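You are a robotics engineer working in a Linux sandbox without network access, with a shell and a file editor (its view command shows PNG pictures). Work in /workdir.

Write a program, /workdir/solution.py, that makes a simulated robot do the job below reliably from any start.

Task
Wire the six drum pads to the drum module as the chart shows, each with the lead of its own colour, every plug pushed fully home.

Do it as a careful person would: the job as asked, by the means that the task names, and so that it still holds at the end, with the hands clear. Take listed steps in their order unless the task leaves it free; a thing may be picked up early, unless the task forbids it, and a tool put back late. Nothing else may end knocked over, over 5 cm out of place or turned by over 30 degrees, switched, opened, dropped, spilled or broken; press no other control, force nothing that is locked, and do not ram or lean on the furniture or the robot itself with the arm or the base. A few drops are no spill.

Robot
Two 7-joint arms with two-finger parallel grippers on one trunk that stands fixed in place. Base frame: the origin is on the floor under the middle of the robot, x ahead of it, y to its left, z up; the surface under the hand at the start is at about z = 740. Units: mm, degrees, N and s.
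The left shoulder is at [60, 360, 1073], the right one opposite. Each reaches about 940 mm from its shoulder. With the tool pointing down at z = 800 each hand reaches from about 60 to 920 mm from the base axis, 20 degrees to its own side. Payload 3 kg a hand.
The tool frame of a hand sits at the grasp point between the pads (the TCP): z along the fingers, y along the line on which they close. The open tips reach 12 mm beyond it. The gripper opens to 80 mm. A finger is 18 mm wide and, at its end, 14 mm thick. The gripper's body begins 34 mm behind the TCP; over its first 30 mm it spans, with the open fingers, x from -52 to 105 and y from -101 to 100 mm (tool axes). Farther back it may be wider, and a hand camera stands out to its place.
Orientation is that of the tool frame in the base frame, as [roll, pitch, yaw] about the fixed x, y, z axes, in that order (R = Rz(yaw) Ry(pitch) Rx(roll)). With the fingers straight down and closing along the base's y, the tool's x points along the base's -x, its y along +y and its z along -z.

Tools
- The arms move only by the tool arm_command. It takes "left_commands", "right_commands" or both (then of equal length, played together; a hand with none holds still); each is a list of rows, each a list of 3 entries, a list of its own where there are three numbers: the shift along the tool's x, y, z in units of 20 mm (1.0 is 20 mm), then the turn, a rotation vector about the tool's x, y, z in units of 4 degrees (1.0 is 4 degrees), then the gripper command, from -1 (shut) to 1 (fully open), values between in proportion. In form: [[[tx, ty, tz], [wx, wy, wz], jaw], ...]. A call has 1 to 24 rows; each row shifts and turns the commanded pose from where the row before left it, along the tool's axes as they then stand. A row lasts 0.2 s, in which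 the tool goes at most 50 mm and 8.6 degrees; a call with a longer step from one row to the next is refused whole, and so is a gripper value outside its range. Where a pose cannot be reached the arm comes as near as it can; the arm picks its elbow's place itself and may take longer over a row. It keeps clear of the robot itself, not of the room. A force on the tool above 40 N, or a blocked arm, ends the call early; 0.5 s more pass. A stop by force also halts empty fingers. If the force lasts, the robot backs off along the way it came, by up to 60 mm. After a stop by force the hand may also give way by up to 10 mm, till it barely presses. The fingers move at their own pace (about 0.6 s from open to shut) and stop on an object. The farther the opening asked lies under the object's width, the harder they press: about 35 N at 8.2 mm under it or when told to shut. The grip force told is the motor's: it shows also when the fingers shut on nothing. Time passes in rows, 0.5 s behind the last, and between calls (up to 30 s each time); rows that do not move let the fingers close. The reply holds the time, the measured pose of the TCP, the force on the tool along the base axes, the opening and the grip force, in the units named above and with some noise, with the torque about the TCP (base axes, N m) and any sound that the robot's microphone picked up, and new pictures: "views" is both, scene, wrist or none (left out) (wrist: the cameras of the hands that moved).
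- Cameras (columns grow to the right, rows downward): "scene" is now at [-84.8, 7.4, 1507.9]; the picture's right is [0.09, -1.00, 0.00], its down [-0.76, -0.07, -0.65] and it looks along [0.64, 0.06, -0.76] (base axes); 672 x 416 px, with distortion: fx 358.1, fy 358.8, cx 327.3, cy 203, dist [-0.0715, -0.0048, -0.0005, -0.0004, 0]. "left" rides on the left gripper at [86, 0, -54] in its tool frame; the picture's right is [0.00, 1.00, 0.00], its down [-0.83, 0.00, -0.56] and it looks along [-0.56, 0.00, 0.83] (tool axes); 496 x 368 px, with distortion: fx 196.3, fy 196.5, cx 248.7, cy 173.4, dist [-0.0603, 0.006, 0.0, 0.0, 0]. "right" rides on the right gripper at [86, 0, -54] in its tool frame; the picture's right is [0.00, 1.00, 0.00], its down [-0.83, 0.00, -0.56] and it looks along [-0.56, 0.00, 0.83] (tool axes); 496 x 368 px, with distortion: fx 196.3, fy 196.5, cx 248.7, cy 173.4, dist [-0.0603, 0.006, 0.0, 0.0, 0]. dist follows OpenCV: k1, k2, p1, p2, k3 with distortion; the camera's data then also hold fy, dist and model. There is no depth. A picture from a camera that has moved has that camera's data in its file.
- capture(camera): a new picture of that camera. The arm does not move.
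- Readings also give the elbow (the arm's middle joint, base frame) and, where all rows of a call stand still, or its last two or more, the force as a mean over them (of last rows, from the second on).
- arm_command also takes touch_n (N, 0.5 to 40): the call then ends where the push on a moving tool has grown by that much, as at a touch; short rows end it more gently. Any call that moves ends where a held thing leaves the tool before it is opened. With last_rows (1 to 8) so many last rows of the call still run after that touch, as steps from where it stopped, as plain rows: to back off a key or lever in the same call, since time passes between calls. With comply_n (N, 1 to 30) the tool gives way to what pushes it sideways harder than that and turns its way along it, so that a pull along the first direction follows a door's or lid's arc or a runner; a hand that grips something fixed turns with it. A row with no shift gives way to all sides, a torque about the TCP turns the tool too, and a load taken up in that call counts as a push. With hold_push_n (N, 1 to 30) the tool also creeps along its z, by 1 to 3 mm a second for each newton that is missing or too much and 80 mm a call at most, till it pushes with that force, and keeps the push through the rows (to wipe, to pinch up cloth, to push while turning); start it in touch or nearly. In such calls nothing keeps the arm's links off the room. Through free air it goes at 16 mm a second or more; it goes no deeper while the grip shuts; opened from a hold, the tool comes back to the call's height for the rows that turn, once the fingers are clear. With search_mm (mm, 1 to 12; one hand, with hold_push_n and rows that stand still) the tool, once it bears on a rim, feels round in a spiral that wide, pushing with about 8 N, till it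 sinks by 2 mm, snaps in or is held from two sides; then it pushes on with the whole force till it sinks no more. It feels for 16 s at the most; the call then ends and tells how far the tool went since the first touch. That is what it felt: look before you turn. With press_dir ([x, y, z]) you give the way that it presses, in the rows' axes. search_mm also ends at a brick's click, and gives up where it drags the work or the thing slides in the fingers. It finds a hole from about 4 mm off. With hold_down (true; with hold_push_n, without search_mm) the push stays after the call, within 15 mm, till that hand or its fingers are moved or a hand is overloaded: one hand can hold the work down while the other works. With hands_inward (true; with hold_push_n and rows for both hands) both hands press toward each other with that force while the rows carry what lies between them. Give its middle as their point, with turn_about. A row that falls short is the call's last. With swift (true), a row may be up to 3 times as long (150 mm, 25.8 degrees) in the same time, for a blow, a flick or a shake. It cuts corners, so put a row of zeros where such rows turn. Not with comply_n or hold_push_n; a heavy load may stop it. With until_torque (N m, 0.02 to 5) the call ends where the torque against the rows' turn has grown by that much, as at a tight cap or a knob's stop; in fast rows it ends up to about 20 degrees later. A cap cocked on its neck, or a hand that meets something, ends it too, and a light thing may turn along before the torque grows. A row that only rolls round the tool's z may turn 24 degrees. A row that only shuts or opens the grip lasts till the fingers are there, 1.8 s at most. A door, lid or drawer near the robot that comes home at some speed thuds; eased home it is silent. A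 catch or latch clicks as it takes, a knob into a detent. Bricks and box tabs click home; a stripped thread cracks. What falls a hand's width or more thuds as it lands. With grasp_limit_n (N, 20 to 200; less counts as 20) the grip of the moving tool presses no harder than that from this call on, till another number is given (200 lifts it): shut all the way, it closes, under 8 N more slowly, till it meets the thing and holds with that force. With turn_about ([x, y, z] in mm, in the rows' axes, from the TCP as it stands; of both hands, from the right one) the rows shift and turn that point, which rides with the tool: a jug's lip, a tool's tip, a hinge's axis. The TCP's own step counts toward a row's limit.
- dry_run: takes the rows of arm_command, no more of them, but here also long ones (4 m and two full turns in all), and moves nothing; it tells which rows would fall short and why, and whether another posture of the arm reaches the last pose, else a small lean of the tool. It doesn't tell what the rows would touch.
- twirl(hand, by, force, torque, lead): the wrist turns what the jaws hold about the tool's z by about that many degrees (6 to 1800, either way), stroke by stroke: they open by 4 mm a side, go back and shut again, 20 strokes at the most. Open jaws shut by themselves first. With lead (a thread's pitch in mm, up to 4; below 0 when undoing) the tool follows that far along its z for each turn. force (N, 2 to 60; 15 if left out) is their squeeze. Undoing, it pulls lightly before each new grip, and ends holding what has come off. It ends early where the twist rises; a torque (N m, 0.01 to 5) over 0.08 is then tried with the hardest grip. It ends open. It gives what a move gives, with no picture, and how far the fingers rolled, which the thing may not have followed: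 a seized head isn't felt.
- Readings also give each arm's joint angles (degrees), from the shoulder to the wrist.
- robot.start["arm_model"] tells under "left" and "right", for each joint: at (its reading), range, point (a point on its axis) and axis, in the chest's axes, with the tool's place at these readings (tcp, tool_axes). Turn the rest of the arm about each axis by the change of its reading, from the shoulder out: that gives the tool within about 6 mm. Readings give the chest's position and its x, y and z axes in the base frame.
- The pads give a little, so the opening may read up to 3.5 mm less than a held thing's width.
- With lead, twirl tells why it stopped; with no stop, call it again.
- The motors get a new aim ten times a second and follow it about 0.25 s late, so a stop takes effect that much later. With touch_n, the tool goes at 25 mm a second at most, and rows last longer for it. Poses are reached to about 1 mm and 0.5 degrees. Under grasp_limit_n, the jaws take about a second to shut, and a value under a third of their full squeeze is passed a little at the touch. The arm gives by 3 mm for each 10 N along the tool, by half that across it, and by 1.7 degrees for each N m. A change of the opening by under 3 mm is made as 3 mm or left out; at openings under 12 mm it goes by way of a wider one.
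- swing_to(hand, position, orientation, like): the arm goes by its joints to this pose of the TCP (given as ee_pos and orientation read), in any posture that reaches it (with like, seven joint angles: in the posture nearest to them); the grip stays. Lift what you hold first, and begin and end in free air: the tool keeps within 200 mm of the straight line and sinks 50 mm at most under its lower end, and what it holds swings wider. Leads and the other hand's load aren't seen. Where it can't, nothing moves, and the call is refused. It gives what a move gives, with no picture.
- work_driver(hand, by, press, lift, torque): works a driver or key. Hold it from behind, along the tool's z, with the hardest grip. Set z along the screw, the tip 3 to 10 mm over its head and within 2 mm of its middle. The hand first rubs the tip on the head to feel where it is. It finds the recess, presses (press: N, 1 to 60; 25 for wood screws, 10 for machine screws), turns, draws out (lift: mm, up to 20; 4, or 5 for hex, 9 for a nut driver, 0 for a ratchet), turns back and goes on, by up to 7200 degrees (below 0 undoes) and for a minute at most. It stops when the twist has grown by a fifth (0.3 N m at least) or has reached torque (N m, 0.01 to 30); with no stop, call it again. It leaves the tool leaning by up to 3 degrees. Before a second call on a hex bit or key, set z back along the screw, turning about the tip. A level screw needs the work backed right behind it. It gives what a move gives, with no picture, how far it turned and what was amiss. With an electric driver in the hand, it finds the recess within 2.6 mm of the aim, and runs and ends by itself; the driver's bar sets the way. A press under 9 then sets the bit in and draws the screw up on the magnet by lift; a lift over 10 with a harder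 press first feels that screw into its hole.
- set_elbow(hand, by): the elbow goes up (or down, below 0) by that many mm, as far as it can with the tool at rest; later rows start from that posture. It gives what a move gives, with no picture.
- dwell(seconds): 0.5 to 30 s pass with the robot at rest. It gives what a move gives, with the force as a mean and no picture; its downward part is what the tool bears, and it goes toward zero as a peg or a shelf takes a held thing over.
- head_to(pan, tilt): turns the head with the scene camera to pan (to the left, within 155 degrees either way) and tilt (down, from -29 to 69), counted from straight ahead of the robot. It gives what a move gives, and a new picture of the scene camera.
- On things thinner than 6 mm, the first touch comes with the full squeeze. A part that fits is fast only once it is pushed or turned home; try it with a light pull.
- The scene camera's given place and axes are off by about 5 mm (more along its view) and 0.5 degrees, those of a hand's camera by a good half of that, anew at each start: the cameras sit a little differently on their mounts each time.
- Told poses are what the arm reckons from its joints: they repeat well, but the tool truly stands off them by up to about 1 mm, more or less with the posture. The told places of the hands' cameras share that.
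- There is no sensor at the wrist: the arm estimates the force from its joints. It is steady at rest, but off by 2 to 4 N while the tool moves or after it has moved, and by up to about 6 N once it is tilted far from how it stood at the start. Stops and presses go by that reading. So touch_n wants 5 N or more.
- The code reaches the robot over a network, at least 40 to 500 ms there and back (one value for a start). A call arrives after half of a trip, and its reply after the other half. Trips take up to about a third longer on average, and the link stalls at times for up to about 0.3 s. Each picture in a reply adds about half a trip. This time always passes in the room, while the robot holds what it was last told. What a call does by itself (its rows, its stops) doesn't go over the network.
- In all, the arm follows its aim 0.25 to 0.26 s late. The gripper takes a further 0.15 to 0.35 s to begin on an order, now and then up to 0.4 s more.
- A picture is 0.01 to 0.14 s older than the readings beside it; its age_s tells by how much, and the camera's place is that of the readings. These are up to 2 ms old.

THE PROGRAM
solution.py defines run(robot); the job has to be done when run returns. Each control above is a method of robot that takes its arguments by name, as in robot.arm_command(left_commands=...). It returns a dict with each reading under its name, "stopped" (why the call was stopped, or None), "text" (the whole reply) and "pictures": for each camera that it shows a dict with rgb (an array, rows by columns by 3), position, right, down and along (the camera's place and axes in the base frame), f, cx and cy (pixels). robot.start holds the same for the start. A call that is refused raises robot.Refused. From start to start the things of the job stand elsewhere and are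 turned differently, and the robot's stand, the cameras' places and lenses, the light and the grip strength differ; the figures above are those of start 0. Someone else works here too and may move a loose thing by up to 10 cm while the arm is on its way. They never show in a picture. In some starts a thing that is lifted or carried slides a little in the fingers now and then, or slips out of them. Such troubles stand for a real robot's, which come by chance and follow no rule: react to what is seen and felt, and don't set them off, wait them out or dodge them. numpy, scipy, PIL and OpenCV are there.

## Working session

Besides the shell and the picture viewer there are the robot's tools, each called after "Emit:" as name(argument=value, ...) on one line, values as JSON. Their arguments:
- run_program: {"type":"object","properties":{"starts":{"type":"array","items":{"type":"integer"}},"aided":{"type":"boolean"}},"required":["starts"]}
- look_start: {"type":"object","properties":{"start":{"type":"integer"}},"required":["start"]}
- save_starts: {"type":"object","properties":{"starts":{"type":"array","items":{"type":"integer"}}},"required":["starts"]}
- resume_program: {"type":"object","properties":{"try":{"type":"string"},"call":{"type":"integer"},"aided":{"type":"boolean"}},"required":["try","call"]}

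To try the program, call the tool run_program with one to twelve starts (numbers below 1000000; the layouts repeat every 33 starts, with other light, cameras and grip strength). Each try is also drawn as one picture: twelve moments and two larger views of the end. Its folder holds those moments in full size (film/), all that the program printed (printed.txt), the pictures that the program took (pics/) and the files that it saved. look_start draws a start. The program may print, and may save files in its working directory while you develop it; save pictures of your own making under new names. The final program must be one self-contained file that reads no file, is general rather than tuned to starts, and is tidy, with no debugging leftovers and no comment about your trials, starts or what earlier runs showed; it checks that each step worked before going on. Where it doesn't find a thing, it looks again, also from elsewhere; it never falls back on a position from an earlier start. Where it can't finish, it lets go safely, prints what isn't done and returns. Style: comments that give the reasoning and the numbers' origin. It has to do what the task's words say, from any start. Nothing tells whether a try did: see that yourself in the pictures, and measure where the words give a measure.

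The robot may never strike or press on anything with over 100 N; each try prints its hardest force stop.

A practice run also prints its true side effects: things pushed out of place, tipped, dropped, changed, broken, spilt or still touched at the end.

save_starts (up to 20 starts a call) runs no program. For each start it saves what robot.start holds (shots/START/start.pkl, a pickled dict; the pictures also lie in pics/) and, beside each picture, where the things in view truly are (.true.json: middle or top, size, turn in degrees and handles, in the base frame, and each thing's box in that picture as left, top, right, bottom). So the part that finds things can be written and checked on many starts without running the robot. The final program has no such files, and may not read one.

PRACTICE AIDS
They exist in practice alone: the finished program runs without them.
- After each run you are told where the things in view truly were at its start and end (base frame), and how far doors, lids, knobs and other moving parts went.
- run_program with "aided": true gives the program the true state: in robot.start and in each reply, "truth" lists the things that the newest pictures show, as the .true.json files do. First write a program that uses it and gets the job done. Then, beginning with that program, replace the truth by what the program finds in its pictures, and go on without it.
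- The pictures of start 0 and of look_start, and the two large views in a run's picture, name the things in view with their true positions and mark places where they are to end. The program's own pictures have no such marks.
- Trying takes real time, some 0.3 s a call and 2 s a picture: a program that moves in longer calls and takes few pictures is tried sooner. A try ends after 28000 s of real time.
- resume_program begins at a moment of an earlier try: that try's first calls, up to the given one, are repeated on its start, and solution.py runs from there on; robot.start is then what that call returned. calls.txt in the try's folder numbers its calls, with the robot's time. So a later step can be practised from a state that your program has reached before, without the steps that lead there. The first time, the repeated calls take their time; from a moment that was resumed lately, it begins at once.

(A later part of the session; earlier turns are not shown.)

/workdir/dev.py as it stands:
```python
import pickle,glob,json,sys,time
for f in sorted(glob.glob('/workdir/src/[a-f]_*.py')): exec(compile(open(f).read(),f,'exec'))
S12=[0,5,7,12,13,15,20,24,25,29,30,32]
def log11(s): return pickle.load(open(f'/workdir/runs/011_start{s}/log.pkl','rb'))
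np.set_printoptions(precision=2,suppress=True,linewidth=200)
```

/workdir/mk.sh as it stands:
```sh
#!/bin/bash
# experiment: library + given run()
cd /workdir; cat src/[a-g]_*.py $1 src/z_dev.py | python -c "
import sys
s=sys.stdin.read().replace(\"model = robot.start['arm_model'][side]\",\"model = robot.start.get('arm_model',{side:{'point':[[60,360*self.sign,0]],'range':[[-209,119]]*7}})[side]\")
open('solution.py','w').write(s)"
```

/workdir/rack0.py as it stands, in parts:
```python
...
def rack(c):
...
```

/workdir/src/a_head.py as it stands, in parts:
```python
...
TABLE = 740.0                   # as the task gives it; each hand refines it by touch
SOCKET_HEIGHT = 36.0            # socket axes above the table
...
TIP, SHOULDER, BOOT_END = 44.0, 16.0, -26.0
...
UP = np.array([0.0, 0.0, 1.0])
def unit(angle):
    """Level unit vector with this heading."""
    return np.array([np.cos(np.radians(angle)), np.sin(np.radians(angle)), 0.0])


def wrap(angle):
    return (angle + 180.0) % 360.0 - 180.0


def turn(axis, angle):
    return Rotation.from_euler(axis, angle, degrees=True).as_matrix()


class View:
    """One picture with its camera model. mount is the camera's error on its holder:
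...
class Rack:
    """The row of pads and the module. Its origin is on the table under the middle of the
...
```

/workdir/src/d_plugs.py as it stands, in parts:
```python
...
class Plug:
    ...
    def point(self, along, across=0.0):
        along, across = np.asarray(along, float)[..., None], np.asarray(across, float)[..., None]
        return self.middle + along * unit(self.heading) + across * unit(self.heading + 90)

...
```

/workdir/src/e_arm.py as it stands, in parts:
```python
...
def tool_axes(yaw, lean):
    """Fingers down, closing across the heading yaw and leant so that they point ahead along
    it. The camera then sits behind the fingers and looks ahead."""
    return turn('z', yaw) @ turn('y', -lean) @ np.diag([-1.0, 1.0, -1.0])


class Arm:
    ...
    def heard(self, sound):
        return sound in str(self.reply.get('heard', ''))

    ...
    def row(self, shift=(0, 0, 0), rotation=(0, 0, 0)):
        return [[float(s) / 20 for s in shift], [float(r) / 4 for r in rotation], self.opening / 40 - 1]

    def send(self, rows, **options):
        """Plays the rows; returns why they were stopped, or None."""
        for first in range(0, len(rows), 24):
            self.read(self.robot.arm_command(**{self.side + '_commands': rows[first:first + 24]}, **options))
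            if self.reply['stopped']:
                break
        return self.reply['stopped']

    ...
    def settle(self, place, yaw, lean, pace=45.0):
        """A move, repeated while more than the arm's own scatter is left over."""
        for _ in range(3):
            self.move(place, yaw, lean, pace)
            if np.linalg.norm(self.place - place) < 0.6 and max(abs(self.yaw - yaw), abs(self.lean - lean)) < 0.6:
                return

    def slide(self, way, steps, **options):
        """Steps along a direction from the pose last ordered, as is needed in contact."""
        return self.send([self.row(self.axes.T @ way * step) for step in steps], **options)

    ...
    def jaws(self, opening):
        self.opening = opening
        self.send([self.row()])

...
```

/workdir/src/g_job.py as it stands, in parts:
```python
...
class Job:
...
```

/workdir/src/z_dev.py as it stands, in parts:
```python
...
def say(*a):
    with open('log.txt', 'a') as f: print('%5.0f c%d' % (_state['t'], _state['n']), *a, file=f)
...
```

Emit:
resume_program(try="runs/014_start0", call=56)

```text
start 0: the program ran to its end; ended at 194 s after 79 calls; force stops 0; side effects: none; picture: runs/015_start0/film.png
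truly, at the start (base frame, mm): red lead middle [564.0, 294.0, 743.0]; red plug middle [537.0, 114.0, 747.0], turned 158.0 degrees; red plug middle [579.0, 113.0, 747.0], turned 171.0 degrees; white lead middle [395.0, 317.0, 743.0]; white plug middle [374.0, 136.0, 747.0], turned 7.0 degrees; white plug middle [416.0, 136.0, 747.0], turned 175.0 degrees; green lead middle [500.0, 415.0, 743.0]; green plug middle [451.0, 250.0, 747.0], turned -24.0 degrees; green plug middle [489.0, 232.0, 747.0], turned 151.0 degrees; yellow lead middle [406.0, -218.0, 744.0]; yellow plug middle [358.0, -43.0, 747.0], turned 174.0 degrees; yellow plug middle [404.0, -36.0, 747.0], turned 14.0 degrees; blue lead middle [525.0, -238.0, 743.0]; blue plug middle [545.0, -58.0, 747.0], turned -6.0 degrees; blue plug middle [586.0, -67.0, 747.0], turned 164.0 degrees; orange lead middle [450.0, -203.0, 743.0]
truly, at the end (base frame, mm): red lead middle [564.0, 294.0, 743.0]; red plug middle [537.0, 114.0, 747.0], turned 158.0 degrees; red plug middle [579.0, 113.0, 747.0], turned 171.0 degrees; white lead middle [395.0, 317.0, 743.0]; white plug middle [374.0, 136.0, 747.0], turned 7.0 degrees; white plug middle [416.0, 136.0, 747.0], turned 175.0 degrees; green lead middle [500.0, 415.0, 743.0]; green plug middle [451.0, 250.0, 747.0], turned -24.0 degrees; green plug middle [489.0, 232.0, 747.0], turned 151.0 degrees; yellow lead middle [406.0, -218.0, 744.0]; yellow plug middle [358.0, -43.0, 747.0], turned 174.0 degrees; yellow plug middle [404.0, -36.0, 747.0], turned 14.0 degrees; blue lead middle [491.0, -273.0, 747.0]; blue plug middle [538.0, -92.0, 747.0], turned -3.0 degrees; blue plug middle [591.0, -194.0, 773.0], turned 65.0 degrees; orange lead middle [450.0, -203.0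, 743.0]
```

```bash
cd /workdir && cut -c1-200 runs/015_start0/log.txt
```

```text
   79 c3 == up3.5 regrip 13.3 [-0.2  0.6 -1.5]
   80 c4   raised [-0.   0.   1.4] [ 0.6  1.  -5.5] [0.11, 0.12, -0.18]
   82 c5   push [ 1.9 -0.1  1.9] [-8.5  1.2 -1.2] [0.06, -0.03, -0.24] None False
   84 c6   push [7.4 0.1 3. ] [-5.5 -0.2 -1.1] [0.07, 0.0, -0.22] None False
   86 c7   push [8.3 0.  3.1] [-14.1  -0.2   1.5] [-0.02, -0.02, -0.23] None False
   87 c8   push [10.2  0.5  3.4] [-20.4  -0.4   5.6] [-0.18, -0.12, -0.21] None False
   89 c9   push [11.2  0.2  2.9] [-27.6   0.1   6.2] [-0.11, -0.06, -0.22] None False
   92 c10   back [11.2  0.2  2.9] [ 2.2  1.5 -1.8] None 13.3
   96 c15 == up2 regrip 13.3 [0.2 1.9 0.7]
   97 c16   raised [-0.5  0.1  0.6] [ 1.1  2.3 -4.3] [-0.01, 0.02, -0.03]
   99 c17   push [0.4 0.2 0.8] [-7.3  1.7 -0.8] [-0.07, -0.08, -0.07] None False
  101 c18   push [0.9 0.3 1. ] [-19.9   0.2   3.2] [-0.1, -0.17, -0.16] None False
  103 c19   push [2.1 0.3 0.2] [-26.6   0.6   4.5] [-0.08, -0.09, -0.2] None False
  105 c20   back [2.1 0.3 0.1] [-23.7  -0.7   4.9] None 13.3
  112 c27 == up5.5 regrip 13.3 [-0.1  1.5 -0.4]
  114 c28   raised [-0.7 -0.1  3.4] [-2.2  1.8 -8. ] [-0.14, 0.14, -0.3]
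  116 c29   push [2.7 0.1 3.9] [-5.8 -0.1 -5.1] [-0.11, -0.11, -0.32] None False
  117 c30   push [7.8 0.2 4.2] [-4.  -0.1 -3.8] [-0.05, -0.26, -0.31] None False
  119 c31   push [ 9.4 -0.1  3.9] [-9.8  0.7 -1.3] [-0.08, -0.29, -0.27] None False
  121 c32   push [14.   0.3  4. ] [-8.8 -1.3 -2.3] [0.1, -0.19, -0.15] None False
  122 c33   push [17.9  0.1  4.1] [-9.3 -0.9 -2.1] [0.05, -0.02, -0.18] None False
  124 c34   push [20.9  0.3  4.2] [-11.6  -3.6  -2.1] [0.03, -0.02, -0.14] snap False
  127 c35   back [5.9 0.3 4.2] [ 4.8  0.2 -2.6] None 13.3
  128 c36 HEARD pop
  132 c41 == comply regrip 13.3 [ 0.2  2.3 -0.5]
  134 c42   push [ 0.9  0.2 -0.1] -0.1 3.6 [-18.    1.    1.4] [-0.03, -0.12, -0.22] None None
  136 c43   push [ 0.9  0.2 -0.2] -0.1 3.6 [-17.9   0.6   1.5] [-0.01, -0.11, -0.2] None None
  139 c44   push [ 0.9  0.2 -0.2] -0.1 3.6 [-17.7   0.9   1.5] [-0.03, -0.09, -0.2] None None
  141 c45   back [ 0.9  0.2 -0.2] [-17.7   0.8   1.4] None 13.3
  148 c52 == search regrip 13.3 [ 0.2  1.3 -0.5]
  157 c53 STOPPED stopped in row 8 (right hand): it sank and bears again, or is held from two sides; the commanded pose is now the measured one
  157 c53   push [21.4  0.3  3. ] -0.3 2.7 [-1.5 -0.1  2.2] [0.05, -0.28, -0.15] snap  it sank and bears again, or is held from two side
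  159 c54 HEARD pop
  159 c54   back [1.  0.3 3. ] [-1.  -0.2 -0.3] pop 13.0
  165 c60 == hold3.5 regrip 13.0 [-0.6  1.3 -1.1]
  166 c61   raised [-0.6  0.3  1.4] [ 0.1  1.1 -7.8] [-0.06, -0.06, -0.11]
  168 c62   push [9.6 0.5 2.2] -0.2 3.4 [-16.5  -0.2  -1.1] [0.01, -0.24, -0.22] None None
  170 c63   push [9.9 0.5 2.3] -0.2 3.4 [-16.6  -0.3  -0.9] [0.01, -0.22, -0.22] None None
  173 c64   push [10.   0.5  2.3] -0.2 3.4 [-19.6  -0.8  -0.2] [0.04, -0.28, -0.23] None None
  175 c65   back [7.4 0.1 2.4] [ 1.8  2.1 -6.3] None 13.0
  182 c72 == comply3.5 regrip 13.0 [-1.3 -1.1 -0.3]
  183 c73   raised [-0.   0.2  2.1] [-1.3 -0.3 -5.2] [0.08, 0.05, -0.21]
  185 c74   push [9.5 0.5 3.8] -0.1 3.5 [-18.4  -1.1   2.7] [0.02, -0.06, -0.25] None None
  187 c75   push [10.6  0.4  4. ] -0.1 3.4 [-16.9  -1.    0.2] [0.08, -0.16, -0.23] None None
  190 c76   push [11.7  0.2  4.3] 0.2 2.8 [-17.    0.2   0.3] [0.05, -0.16, -0.25] None None
  192 c77   back [6.8 0.  5.1] [ 2.5  1.9 -3.7] None 13.0
```

```bash
cd /workdir && cat > exC.py <<'EOF'

def run(robot):
    job = Job(robot)
    arm = job.arms[1]; rack = arm.rack = Rack(619.6, 84.4, 740.4, -0.078); arm.mount = np.array([0.5, 2.4, -4.8, 0, -0.3, -0.1])
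    arm.opening = 26.0
    place = -280.0
    F = lambda: np.array(arm.reply[arm.side + '_wrist_force'])
    there = rack.point(SHOULDER + 21.5 + 4, place, SOCKET_HEIGHT + 1)
    def P(): return arm.place - there
    def rock(angle, push, side=0.0, **opt):
        inside = rack.point(-(P()[0] + 6.4) / 2, place, SOCKET_HEIGHT)
        n = int(abs(angle) / 1.0) + 1
        rows = [arm.row((0, side / n, 0), (0, angle / n, 0))] * n + [arm.row()] * 3
        if push: opt.update(hold_push_n=push, press_dir=(arm.axes.T @ rack.inward).tolist())
        return arm.send(rows, turn_about=(arm.axes.T @ (inside - arm.place)).tolist(), **opt)
    for first, side, opt in ((5, 0, {}), (2, 0, {}), (8, 0, {}), (11, 0, {}), (5, 1.5, {}), (2, -1.5, {}), (2, -1.5, dict(comply_n=4)), (8, 1.5, dict(comply_n=4))):
        arm.settle(there, rack.yaw, 8, pace=12)
        arm.jaws(0.0)
        say('==', first, side, opt, 'regrip', arm.gap, F())
        if arm.gap < 11: break
        rock(first, 0, side); say('  level', P(), '%.1f' % arm.lean, F())
        now, centre, seq = 0, 0, [0, 2, -2, 4, -4, 6, -6]
        todo = list(seq)
        for k in range(14):
            if not todo: break
            a = centre + todo.pop(0); x0 = P()[0]
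            t = rock(a - now, 17, **opt); now = a
            say('  push', a, P(), '%.1f' % arm.lean, F(), arm.reply.get('heard'), t and t[30:80])
            if arm.heard('snap'): break
            if P()[0] - x0 > 2 and k: centre, todo = a, list(seq[1:])
        back = P()[0] - 1.0
        if back > 0:
            arm.jaws(24.0); arm.settle(rack.point(SHOULDER + 21.5 - back + 4, place, SOCKET_HEIGHT + 3), rack.yaw, 4, pace=12); arm.jaws(0.0)
            arm.slide(-rack.inward, [back / 8] * 8 + [0, 0])
            say('  back', P(), F(), arm.reply.get('heard'), arm.gap)
            arm.slide(-rack.inward, [P()[0] - 0.5, 0])
        arm.jaws(26.0)
EOF
./mk.sh exC.py
```

```text
(no output)
```

Emit:
resume_program(try="runs/014_start0", call=56)

```text
start 0: the program ran to its end; ended at 179 s after 67 calls; force stops 0; side effects: none; picture: runs/016_start0/film.png
truly, at the start (base frame, mm): red lead middle [564.0, 294.0, 743.0]; red plug middle [537.0, 114.0, 747.0], turned 158.0 degrees; red plug middle [579.0, 113.0, 747.0], turned 171.0 degrees; white lead middle [395.0, 317.0, 743.0]; white plug middle [374.0, 136.0, 747.0], turned 7.0 degrees; white plug middle [416.0, 136.0, 747.0], turned 175.0 degrees; green lead middle [500.0, 415.0, 743.0]; green plug middle [451.0, 250.0, 747.0], turned -24.0 degrees; green plug middle [489.0, 232.0, 747.0], turned 151.0 degrees; yellow lead middle [406.0, -218.0, 744.0]; yellow plug middle [358.0, -43.0, 747.0], turned 174.0 degrees; yellow plug middle [404.0, -36.0, 747.0], turned 14.0 degrees; blue lead middle [525.0, -238.0, 743.0]; blue plug middle [545.0, -58.0, 747.0], turned -6.0 degrees; blue plug middle [586.0, -67.0, 747.0], turned 164.0 degrees; orange lead middle [450.0, -203.0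, 743.0]
truly, at the end (base frame, mm): red lead middle [564.0, 294.0, 743.0]; red plug middle [537.0, 114.0, 747.0], turned 158.0 degrees; red plug middle [579.0, 113.0, 747.0], turned 171.0 degrees; white lead middle [395.0, 317.0, 743.0]; white plug middle [374.0, 136.0, 747.0], turned 7.0 degrees; white plug middle [416.0, 136.0, 747.0], turned 175.0 degrees; green lead middle [500.0, 415.0, 743.0]; green plug middle [451.0, 250.0, 747.0], turned -24.0 degrees; green plug middle [489.0, 232.0, 747.0], turned 151.0 degrees; yellow lead middle [406.0, -218.0, 744.0]; yellow plug middle [358.0, -43.0, 747.0], turned 174.0 degrees; yellow plug middle [404.0, -36.0, 747.0], turned 14.0 degrees; blue lead middle [497.0, -272.0, 749.0]; blue plug middle [538.0, -91.0, 747.0], turned 12.0 degrees; blue plug middle [613.0, -195.0, 776.0], turned 93.0 degrees; orange lead middle [449.0, -203.0, 743.0]
CRASH
```

```bash
cd /workdir && cut -c1-200 runs/016_start0/log.txt
```

```text
   81 c4 == 5 0 {} regrip 13.3 [-1.2  1.2 -0.1]
   83 c5   level [0.7 0.  4.1] 3.3 [0.  1.9 0.7]
   84 c6   push 0 [10.3 -0.1  4.3] 3.2 [-10.7   0.7   2.7] None None
   86 c7   push 2 [12.  -0.1  4.9] 0.8 [-15.4   1.    3.7] None None
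   88 c8   push -2 [12.1 -0.1  3.3] 4.5 [-17.6  -1.4   7.6] None None
   91 c9   push 4 [18.  -0.1  5.1] -1.3 [-11.8   0.9   0.6] None None
   93 c10   push 6 [20.   0.1  5.2] -3.4 [-15.8  -0.2  -0.5] None None
   95 c11   push 2 [23.   0.1  3.7] -0.2 [-17.8   0.9   1.9] snap None
  102 c16 HEARD pop
  102 c16   back [ 0.2 -0.5  1.9] [ 1.5 -0.5 -2.4] pop 13.0
  108 c22 == 2 0 {} regrip 13.3 [-1.1  0.9  0.1]
  110 c23   level [0.4 0.7 1.6] 6.1 [ 0.6  0.  -0.9]
  111 c24   push 0 [2.4 0.6 1. ] 5.4 [-16.    0.8   1.5] None None
  113 c25   push 2 [ 9.4 -0.1  2.6] 3.5 [-9.6  1.4  1.9] None None
  115 c26   push 4 [12.3  0.2  3. ] 1.4 [-15.    0.3   2. ] None None
  117 c27   push 6 [22.   0.2  4.3] -0.3 [-8.   1.5  1.4] snap None
  124 c33 HEARD pop
  124 c33   back [0.4 0.  1.6] [ 0.2 -1.6  0.2] pop 13.0
  131 c39 == 8 0 {} regrip 13.0 [ 2.6  1.8 -0.7]
  134 c40   level [0.4 0.3 6.1] 0.0 [ 1.3  1.2 -2.9]
  135 c41   push 0 [8.4 0.1 4.4] -0.3 [-8.1  0.6 -1.8] None None
  137 c42   push 2 [9.9 0.3 4.4] -2.7 [-16.9  -1.4  -1.7] None None
  139 c43   push -2 [17.8  0.2  2.9] 1.1 [-10.4   0.1  -3.1] None None
  141 c44   push 0 [21.9  0.3  3.8] -0.5 [-18.   -1.7  -1.2] snap None
  149 c50 HEARD pop
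  149 c50   back [ 0.5 -0.2  2.3] [-0.2  1.2 -1.4] pop 13.0
  154 c54 == 11 0 {} regrip 13.3 [-1.   0.8 -0.1]
  157 c55   level [1.2 0.6 8.8] -2.8 [-0.1  0.1  0.4]
  159 c56   push 0 [4.3 0.5 6. ] -3.6 [-11.4  -0.4  -0.4] None None
  160 c57   push 2 [6.5 0.3 5.9] -5.7 [-16.7  -1.2  -3.2] None None
  162 c58   push 4 [6.9 0.3 6. ] -7.4 [-18.1   0.1  -6.7] None None
  164 c59   push 0 [10.8  0.4  5. ] -3.9 [-15.8   0.1  -3.5] None None
  166 c60   push 2 [11.1  0.3  5.4] -5.4 [-16.9  -0.2  -5.8] None None
  168 c61   push -2 [12.8  0.5  3.7] -2.1 [-16.   -0.6  -4.8] None None
  171 c62   push 4 [15.1  0.2  5.4] -7.7 [-18.9   0.3  -6.8] None None
  173 c63   push 6 [15.5  0.2  5.5] -9.9 [-16.4   0.6  -9.4] None None
  175 c64   push 2 [21.8  0.3  5.4] -6.2 [-11.2   1.5  -9.3] None None
  177 c65   push 4 [23.7  0.2  6. ] -7.8 [-17.6   0.   -8.6] snap None
  179 c67 CRASH Traceback (most recent call last):
  File "solution.py", line 974, in run
    try: _run(_Spy(robot))
         ~~~~^^^^^^^^^^^^^
  File "solution.py", line 946, in run
    arm.jaws(24.0); arm.settle(rack.point(SHOULDER + 21.5 - back + 4, place, SOCKET_HEIGHT + 3), rack.yaw, 4, pace=12); arm.jaws(0.0)
                    ~~~~~~~~~~^^^^^^^^^^^^^^^^^^^^^^^^^^^^^^^^^^^^^^^^^^^^^^^^^^^^^^^^^^^^^^^^^^^^^^^^^^^^^^^^^^^^^^^^
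  File "solution.py", line 500, in settle
    self.move(place, yaw, lean, pace)
    ~~~~~~~~~^^^^^^^^^^^^^^^^^^^^^^^^
  File "solution.py", line 495, in move
    raise Setback('the arm fell short')
<run_path>.Setback: the arm fell short
```

```bash
cd /workdir && tail -3 runs/016_start0/calls.log | cut -c1-330; cat > kin.py <<'EOF'
from dev import *
st=pickle.load(open('shots/0/start.pkl','rb'))
def model(side):
    m=st['arm_model'][side]; return {k:np.array(v,float) for k,v in m.items()}
def fk(m,q):
    R=np.eye(3); t=np.zeros(3)
    for p,a,d in zip(m['point'],m['axis'],q-m['at']):
        r=Rotation.from_rotvec(a*d,degrees=True).as_matrix(); t=t+R@(p-r@p); R=R@r
    return R@m['tcp']+t+[0,0,1073], R@m['tool_axes'].T
def ik(m,place,axes,q0,j3=0):
    def f(q):
        p,R=fk(m,q); return np.r_[p-place,Rotation.from_matrix(R@axes.T).as_rotvec(degrees=True)*3,(q[2]-j3)*0.1]
    r=least_squares(f,q0); return r.x,np.abs(r.fun[:6]).max()
if __name__=='__main__':
    m=model('left'); 
    for k,v in m.items(): print(k,v.tolist())
    print(fk(m,m['at']))
    for rad in (300,400,450,500,600,700,780):
        print(rad,[np.round(ik(m,np.array([60+rad*np.cos(-.4),360+rad*np.sin(-.4),763]),tool_axes(0,l),np.array([0,30,0,120,0,30,0.]))[0]).astype(int).tolist() for l in (0,8,16)])
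EOF
python kin.py
```

```text
65 arm_command {'turn_about': [-34.302821427252525, -0.39524771013933424, 2.714727659760486], 'hold_push_n': 17, 'press_dir': [-0.9941500427462536, -0.002303763897819997, -0.10798326342320445]} right 6 [601.4, -195.3, 783.4] [-179.7, -7.8, 179.9] [-17.6, 0.0, -8.6] 13.3 [23.5, 33.6, -6.8, 116.5, 9.5, 38.0, 9.8] 176.7 None snap
66 arm_command {} right 1 [601.4, -195.4, 783.2] [-179.6, -8.0, 179.9] [-0.5, 0.3, -2.3] 24.1 [23.5, 33.7, -6.7, 116.4, 9.4, 38.3, 9.9] 178.2 None None
67 arm_command {} right 3 [608.4, -195.5, 785.4] [179.7, 5.1, 179.5] [0.6, 1.9, 0.7] 24.1 [26.0, 31.6, -8.2, 124.4, 8.5, 19.6, 11.8] 179.3 None None
at [2.44, -12.76, 4.52, 136.03, 1.19, 56.74, 6.18]
range [[-164.0, 164.0], [-99.0, 99.0], [-164.0, 164.0], [6.0, 174.0], [-164.0, 164.0], [-33.0, 179.0], [-209.0, 119.0]]
point [[60.0, 360.0, 0.0], [60.0, 360.0, 0.0], [-9.7, 363.0, 308.2], [70.2, 353.1, 326.4], [434.1, 311.9, 184.4], [434.1, 311.9, 184.4], [521.5, 302.4, 77.4]]
axis [[0.0, 0.0, -1.0], [0.0425, 0.9991, 0.0], [0.2206, -0.0094, -0.9753], [0.1192, 0.9927, 0.0174], [-0.8309, 0.0901, 0.5491], [0.1079, 0.9942, 0.0], [0.0008, -0.0001, 1.0]]
slides [0.0, 0.0, 0.0, 0.0, 0.0, 0.0, 0.0]
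tcp [521.4, 302.4, -22.6]
tool_axes [[-1.0, 0.0001, 0.0008], [0.0001, 1.0, 0.0001], [-0.0008, 0.0001, -1.0]]
(array([ 521.4,  302.4, 1050.4]), array([[-1.,  0., -0.],
       [ 0.,  1.,  0.],
       [ 0.,  0., -1.]]))
300 [[23, 14, 0, 170, 0, -4, 23], [29, 18, 0, 172, 13, -18, 17], [33, 23, 0, 174, 16, -32, 18]]
400 [[23, 20, 0, 153, 0, 7, 23], [38, 22, -5, 155, 38, -4, -4], [33, 25, 0, 158, 29, -18, 5]]
450 [[23, 24, 0, 144, 0, 12, 23], [16, 25, 0, 145, -43, 3, 59], [36, 28, 0, 146, 51, -12, -16]]
500 [[23, 28, 0, 135, 0, 17, 23], [20, 28, 0, 138, -24, 7, 44], [44, 31, -12, 140, 37, -5, -2]]
600 [[23, 38, 0, 114, 0, 28, 23], [22, 37, 0, 119, -11, 17, 32], [20, 37, 0, 121, -38, 9, 57]]
700 [[23, 51, 0, 88, 0, 41, 23], [23, 49, 0, 95, -6, 29, 29], [22, 48, 0, 100, -19, 19, 40]]
780 [[23, 69, 0, 54, 0, 57, 23], [23, 63, 0, 67, -5, 43, 27], [23, 60, 0, 75, -12, 30, 33]]
```

```bash
cd /workdir && cat > t10.py <<'EOF'
from kin import *
m=model('left')
for x,y in ((485,-60),(485,50),(485,200),(600,-60),(600,50),(685,-10),(685,80),(485,450)):
    b=np.degrees(np.arctan2(y-360,x-60))
    print(x,y,'%.0f'%b,[np.round(ik(m,np.array([x,y,792]),tool_axes(90,l),np.array([-b,30,0,120,0,30,90-b]))[0]).astype(int).tolist() for l in (0,-8,-16)])
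import json
# layout statistics
rows=[]
for s in range(33):
    T={}
    for c in ('scene','left','right'):
        j=json.load(open(f'shots/{s}/pics/000_{c}.true.json'))
        if s==0 and c=='scene': print(str(j)[:600])
EOF
python t10.py
```

```text
485 -60 -45 [[45, 34, 0, 116, 0, 30, 135], [45, 33, 0, 119, 15, 23, 121], [46, 33, 0, 121, 38, 18, 101]]
485 50 -36 [[36, 26, 0, 131, 0, 23, 126], [37, 26, 0, 133, 22, 17, 106], [38, 26, 0, 133, 48, 17, 82]]
485 200 -21 [[21, 19, 0, 145, 0, 16, 111], [23, 19, 0, 145, 30, 15, 84], [22, 19, 0, 143, 53, 18, 61]]
600 -60 -38 [[38, 45, 0, 94, 0, 41, 128], [37, 44, 0, 98, 12, 34, 118], [37, 43, 0, 101, 27, 29, 104]]
600 50 -30 [[30, 37, 0, 110, 0, 33, 120], [29, 36, 0, 113, 15, 28, 106], [29, 36, 0, 114, 33, 26, 90]]
685 -10 -31 [[31, 52, 0, 80, 0, 47, 121], [30, 51, 0, 85, 11, 41, 112], [29, 50, 0, 88, 24, 37, 101]]
685 80 -24 [[24, 46, 0, 94, 0, 41, 114], [23, 45, 0, 96, 12, 37, 103], [22, 44, 0, 98, 27, 35, 91]]
485 450 12 [[-12, 17, 0, 149, 0, 14, 78], [-11, 17, 0, 146, 24, 19, 56], [-13, 18, 0, 144, 37, 27, 43]]
{'time_s': 0.0, 'things': [{'name': 'red lead', 'centre': [564.0, 294.0, 743.0], 'corners': [[538.0, 149.0, 747.0], [580.0, 148.0, 747.0], [581.0, 424.0, 742.0], [552.0, 424.0, 742.0]], 'top_z': 747.0, 'box': [199, 187, 296, 207]}, {'name': 'red plug', 'centre': [537.0, 114.0, 747.0], 'size': [14.0, 14.0, 74.0], 'yaw': 158.0, 'tilt': 90, 'foot_top_z': [740.0, 754.0], 'box': [293, 204, 320, 211]}, {'name': 'red plug', 'centre': [579.0, 113.0, 747.0], 'size': [14.0, 14.0, 74.0], 'yaw': 171.0, 'tilt': 90, 'foot_top_z': [740.0, 755.0], 'box': [296, 193, 321, 199]}, {'name': 'white lead', 'centre':
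```

```bash
cd /workdir && grep -n -i "chart" src/b_scene.py | head -20; cp -r src src_v1
cat > src/e_arm.py <<'EOF'


# ---------------------------------------------------------------- arms

class Setback(Exception):
    """A step didn't work out. The hand is freed and the plug is looked for anew."""


def tool_axes(yaw, lean):
    """Fingers down, closing across the heading yaw and leant so that they point ahead along
    it. The camera then sits behind the fingers and looks ahead."""
    return turn('z', yaw) @ turn('y', -lean) @ np.diag([-1.0, 1.0, -1.0])


class Arm:
    """One arm, with what it has learnt about its own camera and about the rack. Each arm
    keeps its own rack, as each reckons its place about a millimetre wrong in its own way."""

    def __init__(self, robot, side):
        self.robot, self.side, self.sign = robot, side, 1 if side == 'left' else -1
        model = robot.start['arm_model'][side]
        self.shoulder, self.wrist_range = np.array(model['point'][0]), model['range'][6]
        self.opening, self.yaw, self.sounds = 80.0, 0.0, ''
        self.rack, self.mount, self.touches = None, np.zeros(6), []
        self.read(robot.start)

    def read(self, reply):
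        self.place = np.array(reply[self.side + '_ee_pos'], float)
        self.axes = Rotation.from_euler('xyz', reply[self.side + '_orientation'], degrees=True).as_matrix()
        self.force = np.array(reply[self.side + '_wrist_force'], float)
        self.gap, self.joints = reply[self.side + '_finger_gap'], reply[self.side + '_joint angles']
        self.sounds += str(reply.get('heard') or '')
        # The yaw is kept unwrapped, so that the wrist always unwinds the way it came.
        self.yaw += wrap(np.degrees(np.arctan2(-self.axes[0, 1], self.axes[1, 1])) - self.yaw)
        self.lean = np.degrees(np.arctan2(self.axes[:, 2] @ unit(self.yaw), -self.axes[2, 2]))
        return reply.get('stopped')

    def wrist_angle(self, yaw, place):
        """With the fingers down, the last joint reads the yaw less the arm's own bearing."""
        return self.sign * (yaw - np.degrees(np.arctan2(place[1] - self.shoulder[1], place[0] - self.shoulder[0])))

    def wrist_yaw(self, yaw, place):
        """The winding of this yaw that the last joint can reach at place, or None."""
        low, high = self.wrist_range
        for wound in sorted(wrap(yaw) + np.array([-360, 0, 360]), key=abs):
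            if low + 12 < self.wrist_angle(wound, place) < high - 12:
                return float(wound)
        return None

    def reaches(self, place):
        """With the fingers down near the table, the arm ends about 805 mm from its shoulder."""
        return 200 < np.linalg.norm((place - self.shoulder)[:2]) < 790

    def row(self, shift=(0, 0, 0), rotation=(0, 0, 0)):
        return [[float(s) / 20 for s in shift], [float(r) / 4 for r in rotation], self.opening / 40 - 1]

    def send(self, rows, **options):
        """Plays the rows; returns why they were stopped, or None."""
        for first in range(0, len(rows), 24):
            stopped = self.read(self.robot.arm_command(**{self.side + '_commands': rows[first:first + 24]}, **options))
            if stopped:
                return stopped
        return None

    def is_at(self, place, yaw, lean, within):
        return np.linalg.norm(self.place - place) < within and max(abs(self.yaw - yaw), abs(self.lean - lean)) < within

    def move(self, place, yaw=None, lean=None, pace=45.0):
        """Goes straight to a pose in free air, by pace mm a row. A change of lean swings the
        whole forearm, so it is made more slowly than one of yaw."""
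        yaw, lean = self.yaw if yaw is None else yaw, self.lean if lean is None else lean
        way = np.asarray(place, float) - self.place
        count = int(max(np.linalg.norm(way) / pace, np.hypot(yaw - self.yaw, 2.5 * (lean - self.lean)) / 7.5)) + 1
        rows, axes = [], self.axes
        for part in np.arange(1, count + 1) / count:
            ahead = tool_axes(self.yaw + part * (yaw - self.yaw), self.lean + part * (lean - self.lean))
            rows.append(self.row(axes.T @ way / count, Rotation.from_matrix(axes.T @ ahead).as_rotvec(degrees=True)))
            axes = ahead
        self.yaw = yaw if abs(yaw - self.yaw) < 170 else (yaw + self.yaw) / 2
        stopped = self.send(rows + [self.row()])
        if not stopped and not self.is_at(place, yaw, lean, 3):
            stopped = self.send([self.row()] * 3)
        if stopped or not self.is_at(place, yaw, lean, 8):
            raise Setback(stopped or 'the arm fell short')

    def settle(self, place, yaw, lean, pace=45.0):
        """A move, repeated while more than the arm's own scatter is left over."""
        for _ in range(3):
            self.move(place, yaw, lean, pace)
            if self.is_at(place, yaw, lean, 0.6):
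                return

    def swing(self, place, lean):
        """To a pose high in free air, there with the elbow up and the wrist unwound: over many
        turns of the hand the elbow creeps aside, and the wrist's range goes with it."""
        try:
            self.move(place, 0, lean)
            if abs(self.joints[2]) < 15 and abs(self.joints[4]) < 35:
                return
        except Setback:
            self.rise(150)
        bearing = self.wrist_angle(0, place)
        self.yaw = 0.0
        self.read(self.robot.swing_to(
            hand=self.side, position=[float(p) for p in place], like=[bearing, 5, 0, 125, 0, 50 - lean, bearing],
            orientation=Rotation.from_matrix(tool_axes(0, lean)).as_euler('xyz', degrees=True).tolist()))
        say('swung', self.joints, self.place - place)

    def slide(self, way, steps, **options):
        """Steps along a direction from the pose last ordered, as is needed in contact."""
        return self.send([self.row(self.axes.T @ way * step) for step in steps], **options)

    def feel(self, way, expected, beyond=7.0):
        """Goes along way till a touch that is expected so far off, the last part at 5 mm/s.
        It aims well beyond, as the arm gives 3 mm for 10 N. True at a touch."""
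        fast = max(expected - 6, 0)
        count = int(np.ceil(fast / 4))
        steps = [fast / max(count, 1)] * count + [1.0] * int(np.ceil(expected - fast + beyond))
        return bool(self.slide(way, steps, touch_n=5.5))

    def press(self, way, push, rows, **options):
        return self.send(rows, hold_push_n=push, press_dir=(self.axes.T @ way).tolist(), **options)

    def rise(self, height, pace=30.0):
        """Straight up to this height over the table, unless already there."""
        lift = TABLE + height - self.place[2]
        if lift > 2:
            count = int(lift / pace) + 1
            return self.slide(UP, [lift / count] * count)
        return None

    def jaws(self, opening):
        self.opening = opening
        self.send([self.row()])

    def look(self):
        reply = self.robot.capture(camera=self.side)
        self.sounds += str(reply.get('heard') or '')
        return View(reply['pictures'][self.side], self.mount)
EOF
```

```text
3:# ---------------------------------------------------------------- pads and chart
76:def read_chart(view, rack):
77:    """The colours of the chart's lines where they end at inputs 1 to 6, or None. The chart
```

```bash
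cd /workdir && sed -n 74,106p src/b_scene.py; python - <<'EOF'
import json
j=json.load(open('shots/0/pics/000_scene.true.json'))
print([t['name'] for t in j['things']])
EOF
```

```text
def read_chart(view, rack):
    """The colours of the chart's lines where they end at inputs 1 to 6, or None. The chart
    stands behind the module; its inputs are six equal cells of a dark strip on white."""
    step = 2.0
    colours, _ = view.sample(lattice(rack.point(-170, 340, 300), -step * rack.left, -step * UP, 340, 190))
    bright = np.log(colours.mean(axis=2) + 10)
    down, across = step * np.mgrid[-36:37, -105:106]
    best = (0.0,)
    for width in range(300, 375, 6):
        for slant in np.arange(-9, 9.1, 1.5):
            (cos, sin, _) = unit(slant)
            u, v = across * cos + down * sin, down * cos - across * sin
            beyond, beside = np.abs(u) - width / 2, (v > 0) & (v < 40)
            match = (contrast(bright, (beyond < 0) & (v < 0) & (v > -10), (beyond < 0) & (v > 0) & (v < 10))
                     + contrast(bright, beside & (beyond > 0) & (beyond < 10), beside & (beyond < 0) & (beyond > -10))) / 2
            if match.max() > best[0]:
                best = (match.max(), np.unravel_index(match.argmax(), match.shape), width, cos, sin)
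    if best[0] < 0.5:
        return None
    _, (row, column), width, cos, sin = best
    ends = []
    for number in range(6):
        # The lines run straight down for their last 20 mm.
        v, u = np.mgrid[-20:-4, -20:21]
        u = u + (number - 2.5) * width / 6
        where = [row + (u * sin + v * cos) / step, column + (u * cos - v * sin) / step]
        cell = np.stack([ndimage.map_coordinates(colours[..., k], where, order=1, mode='nearest').mean(axis=0)
                         for k in range(3)], -1)
        cell = cell / np.maximum(np.median(cell, axis=0), 1)
        ends.append(cell[np.ptp(cell, axis=1).argmax()])
    return name_colours(ends)
['red lead', 'red plug', 'red plug', 'white lead', 'white plug', 'white plug', 'green lead', 'green plug', 'green plug', 'yellow lead', 'yellow plug', 'yellow plug', 'blue lead', 'blue plug', 'blue plug', 'orange lead']
```

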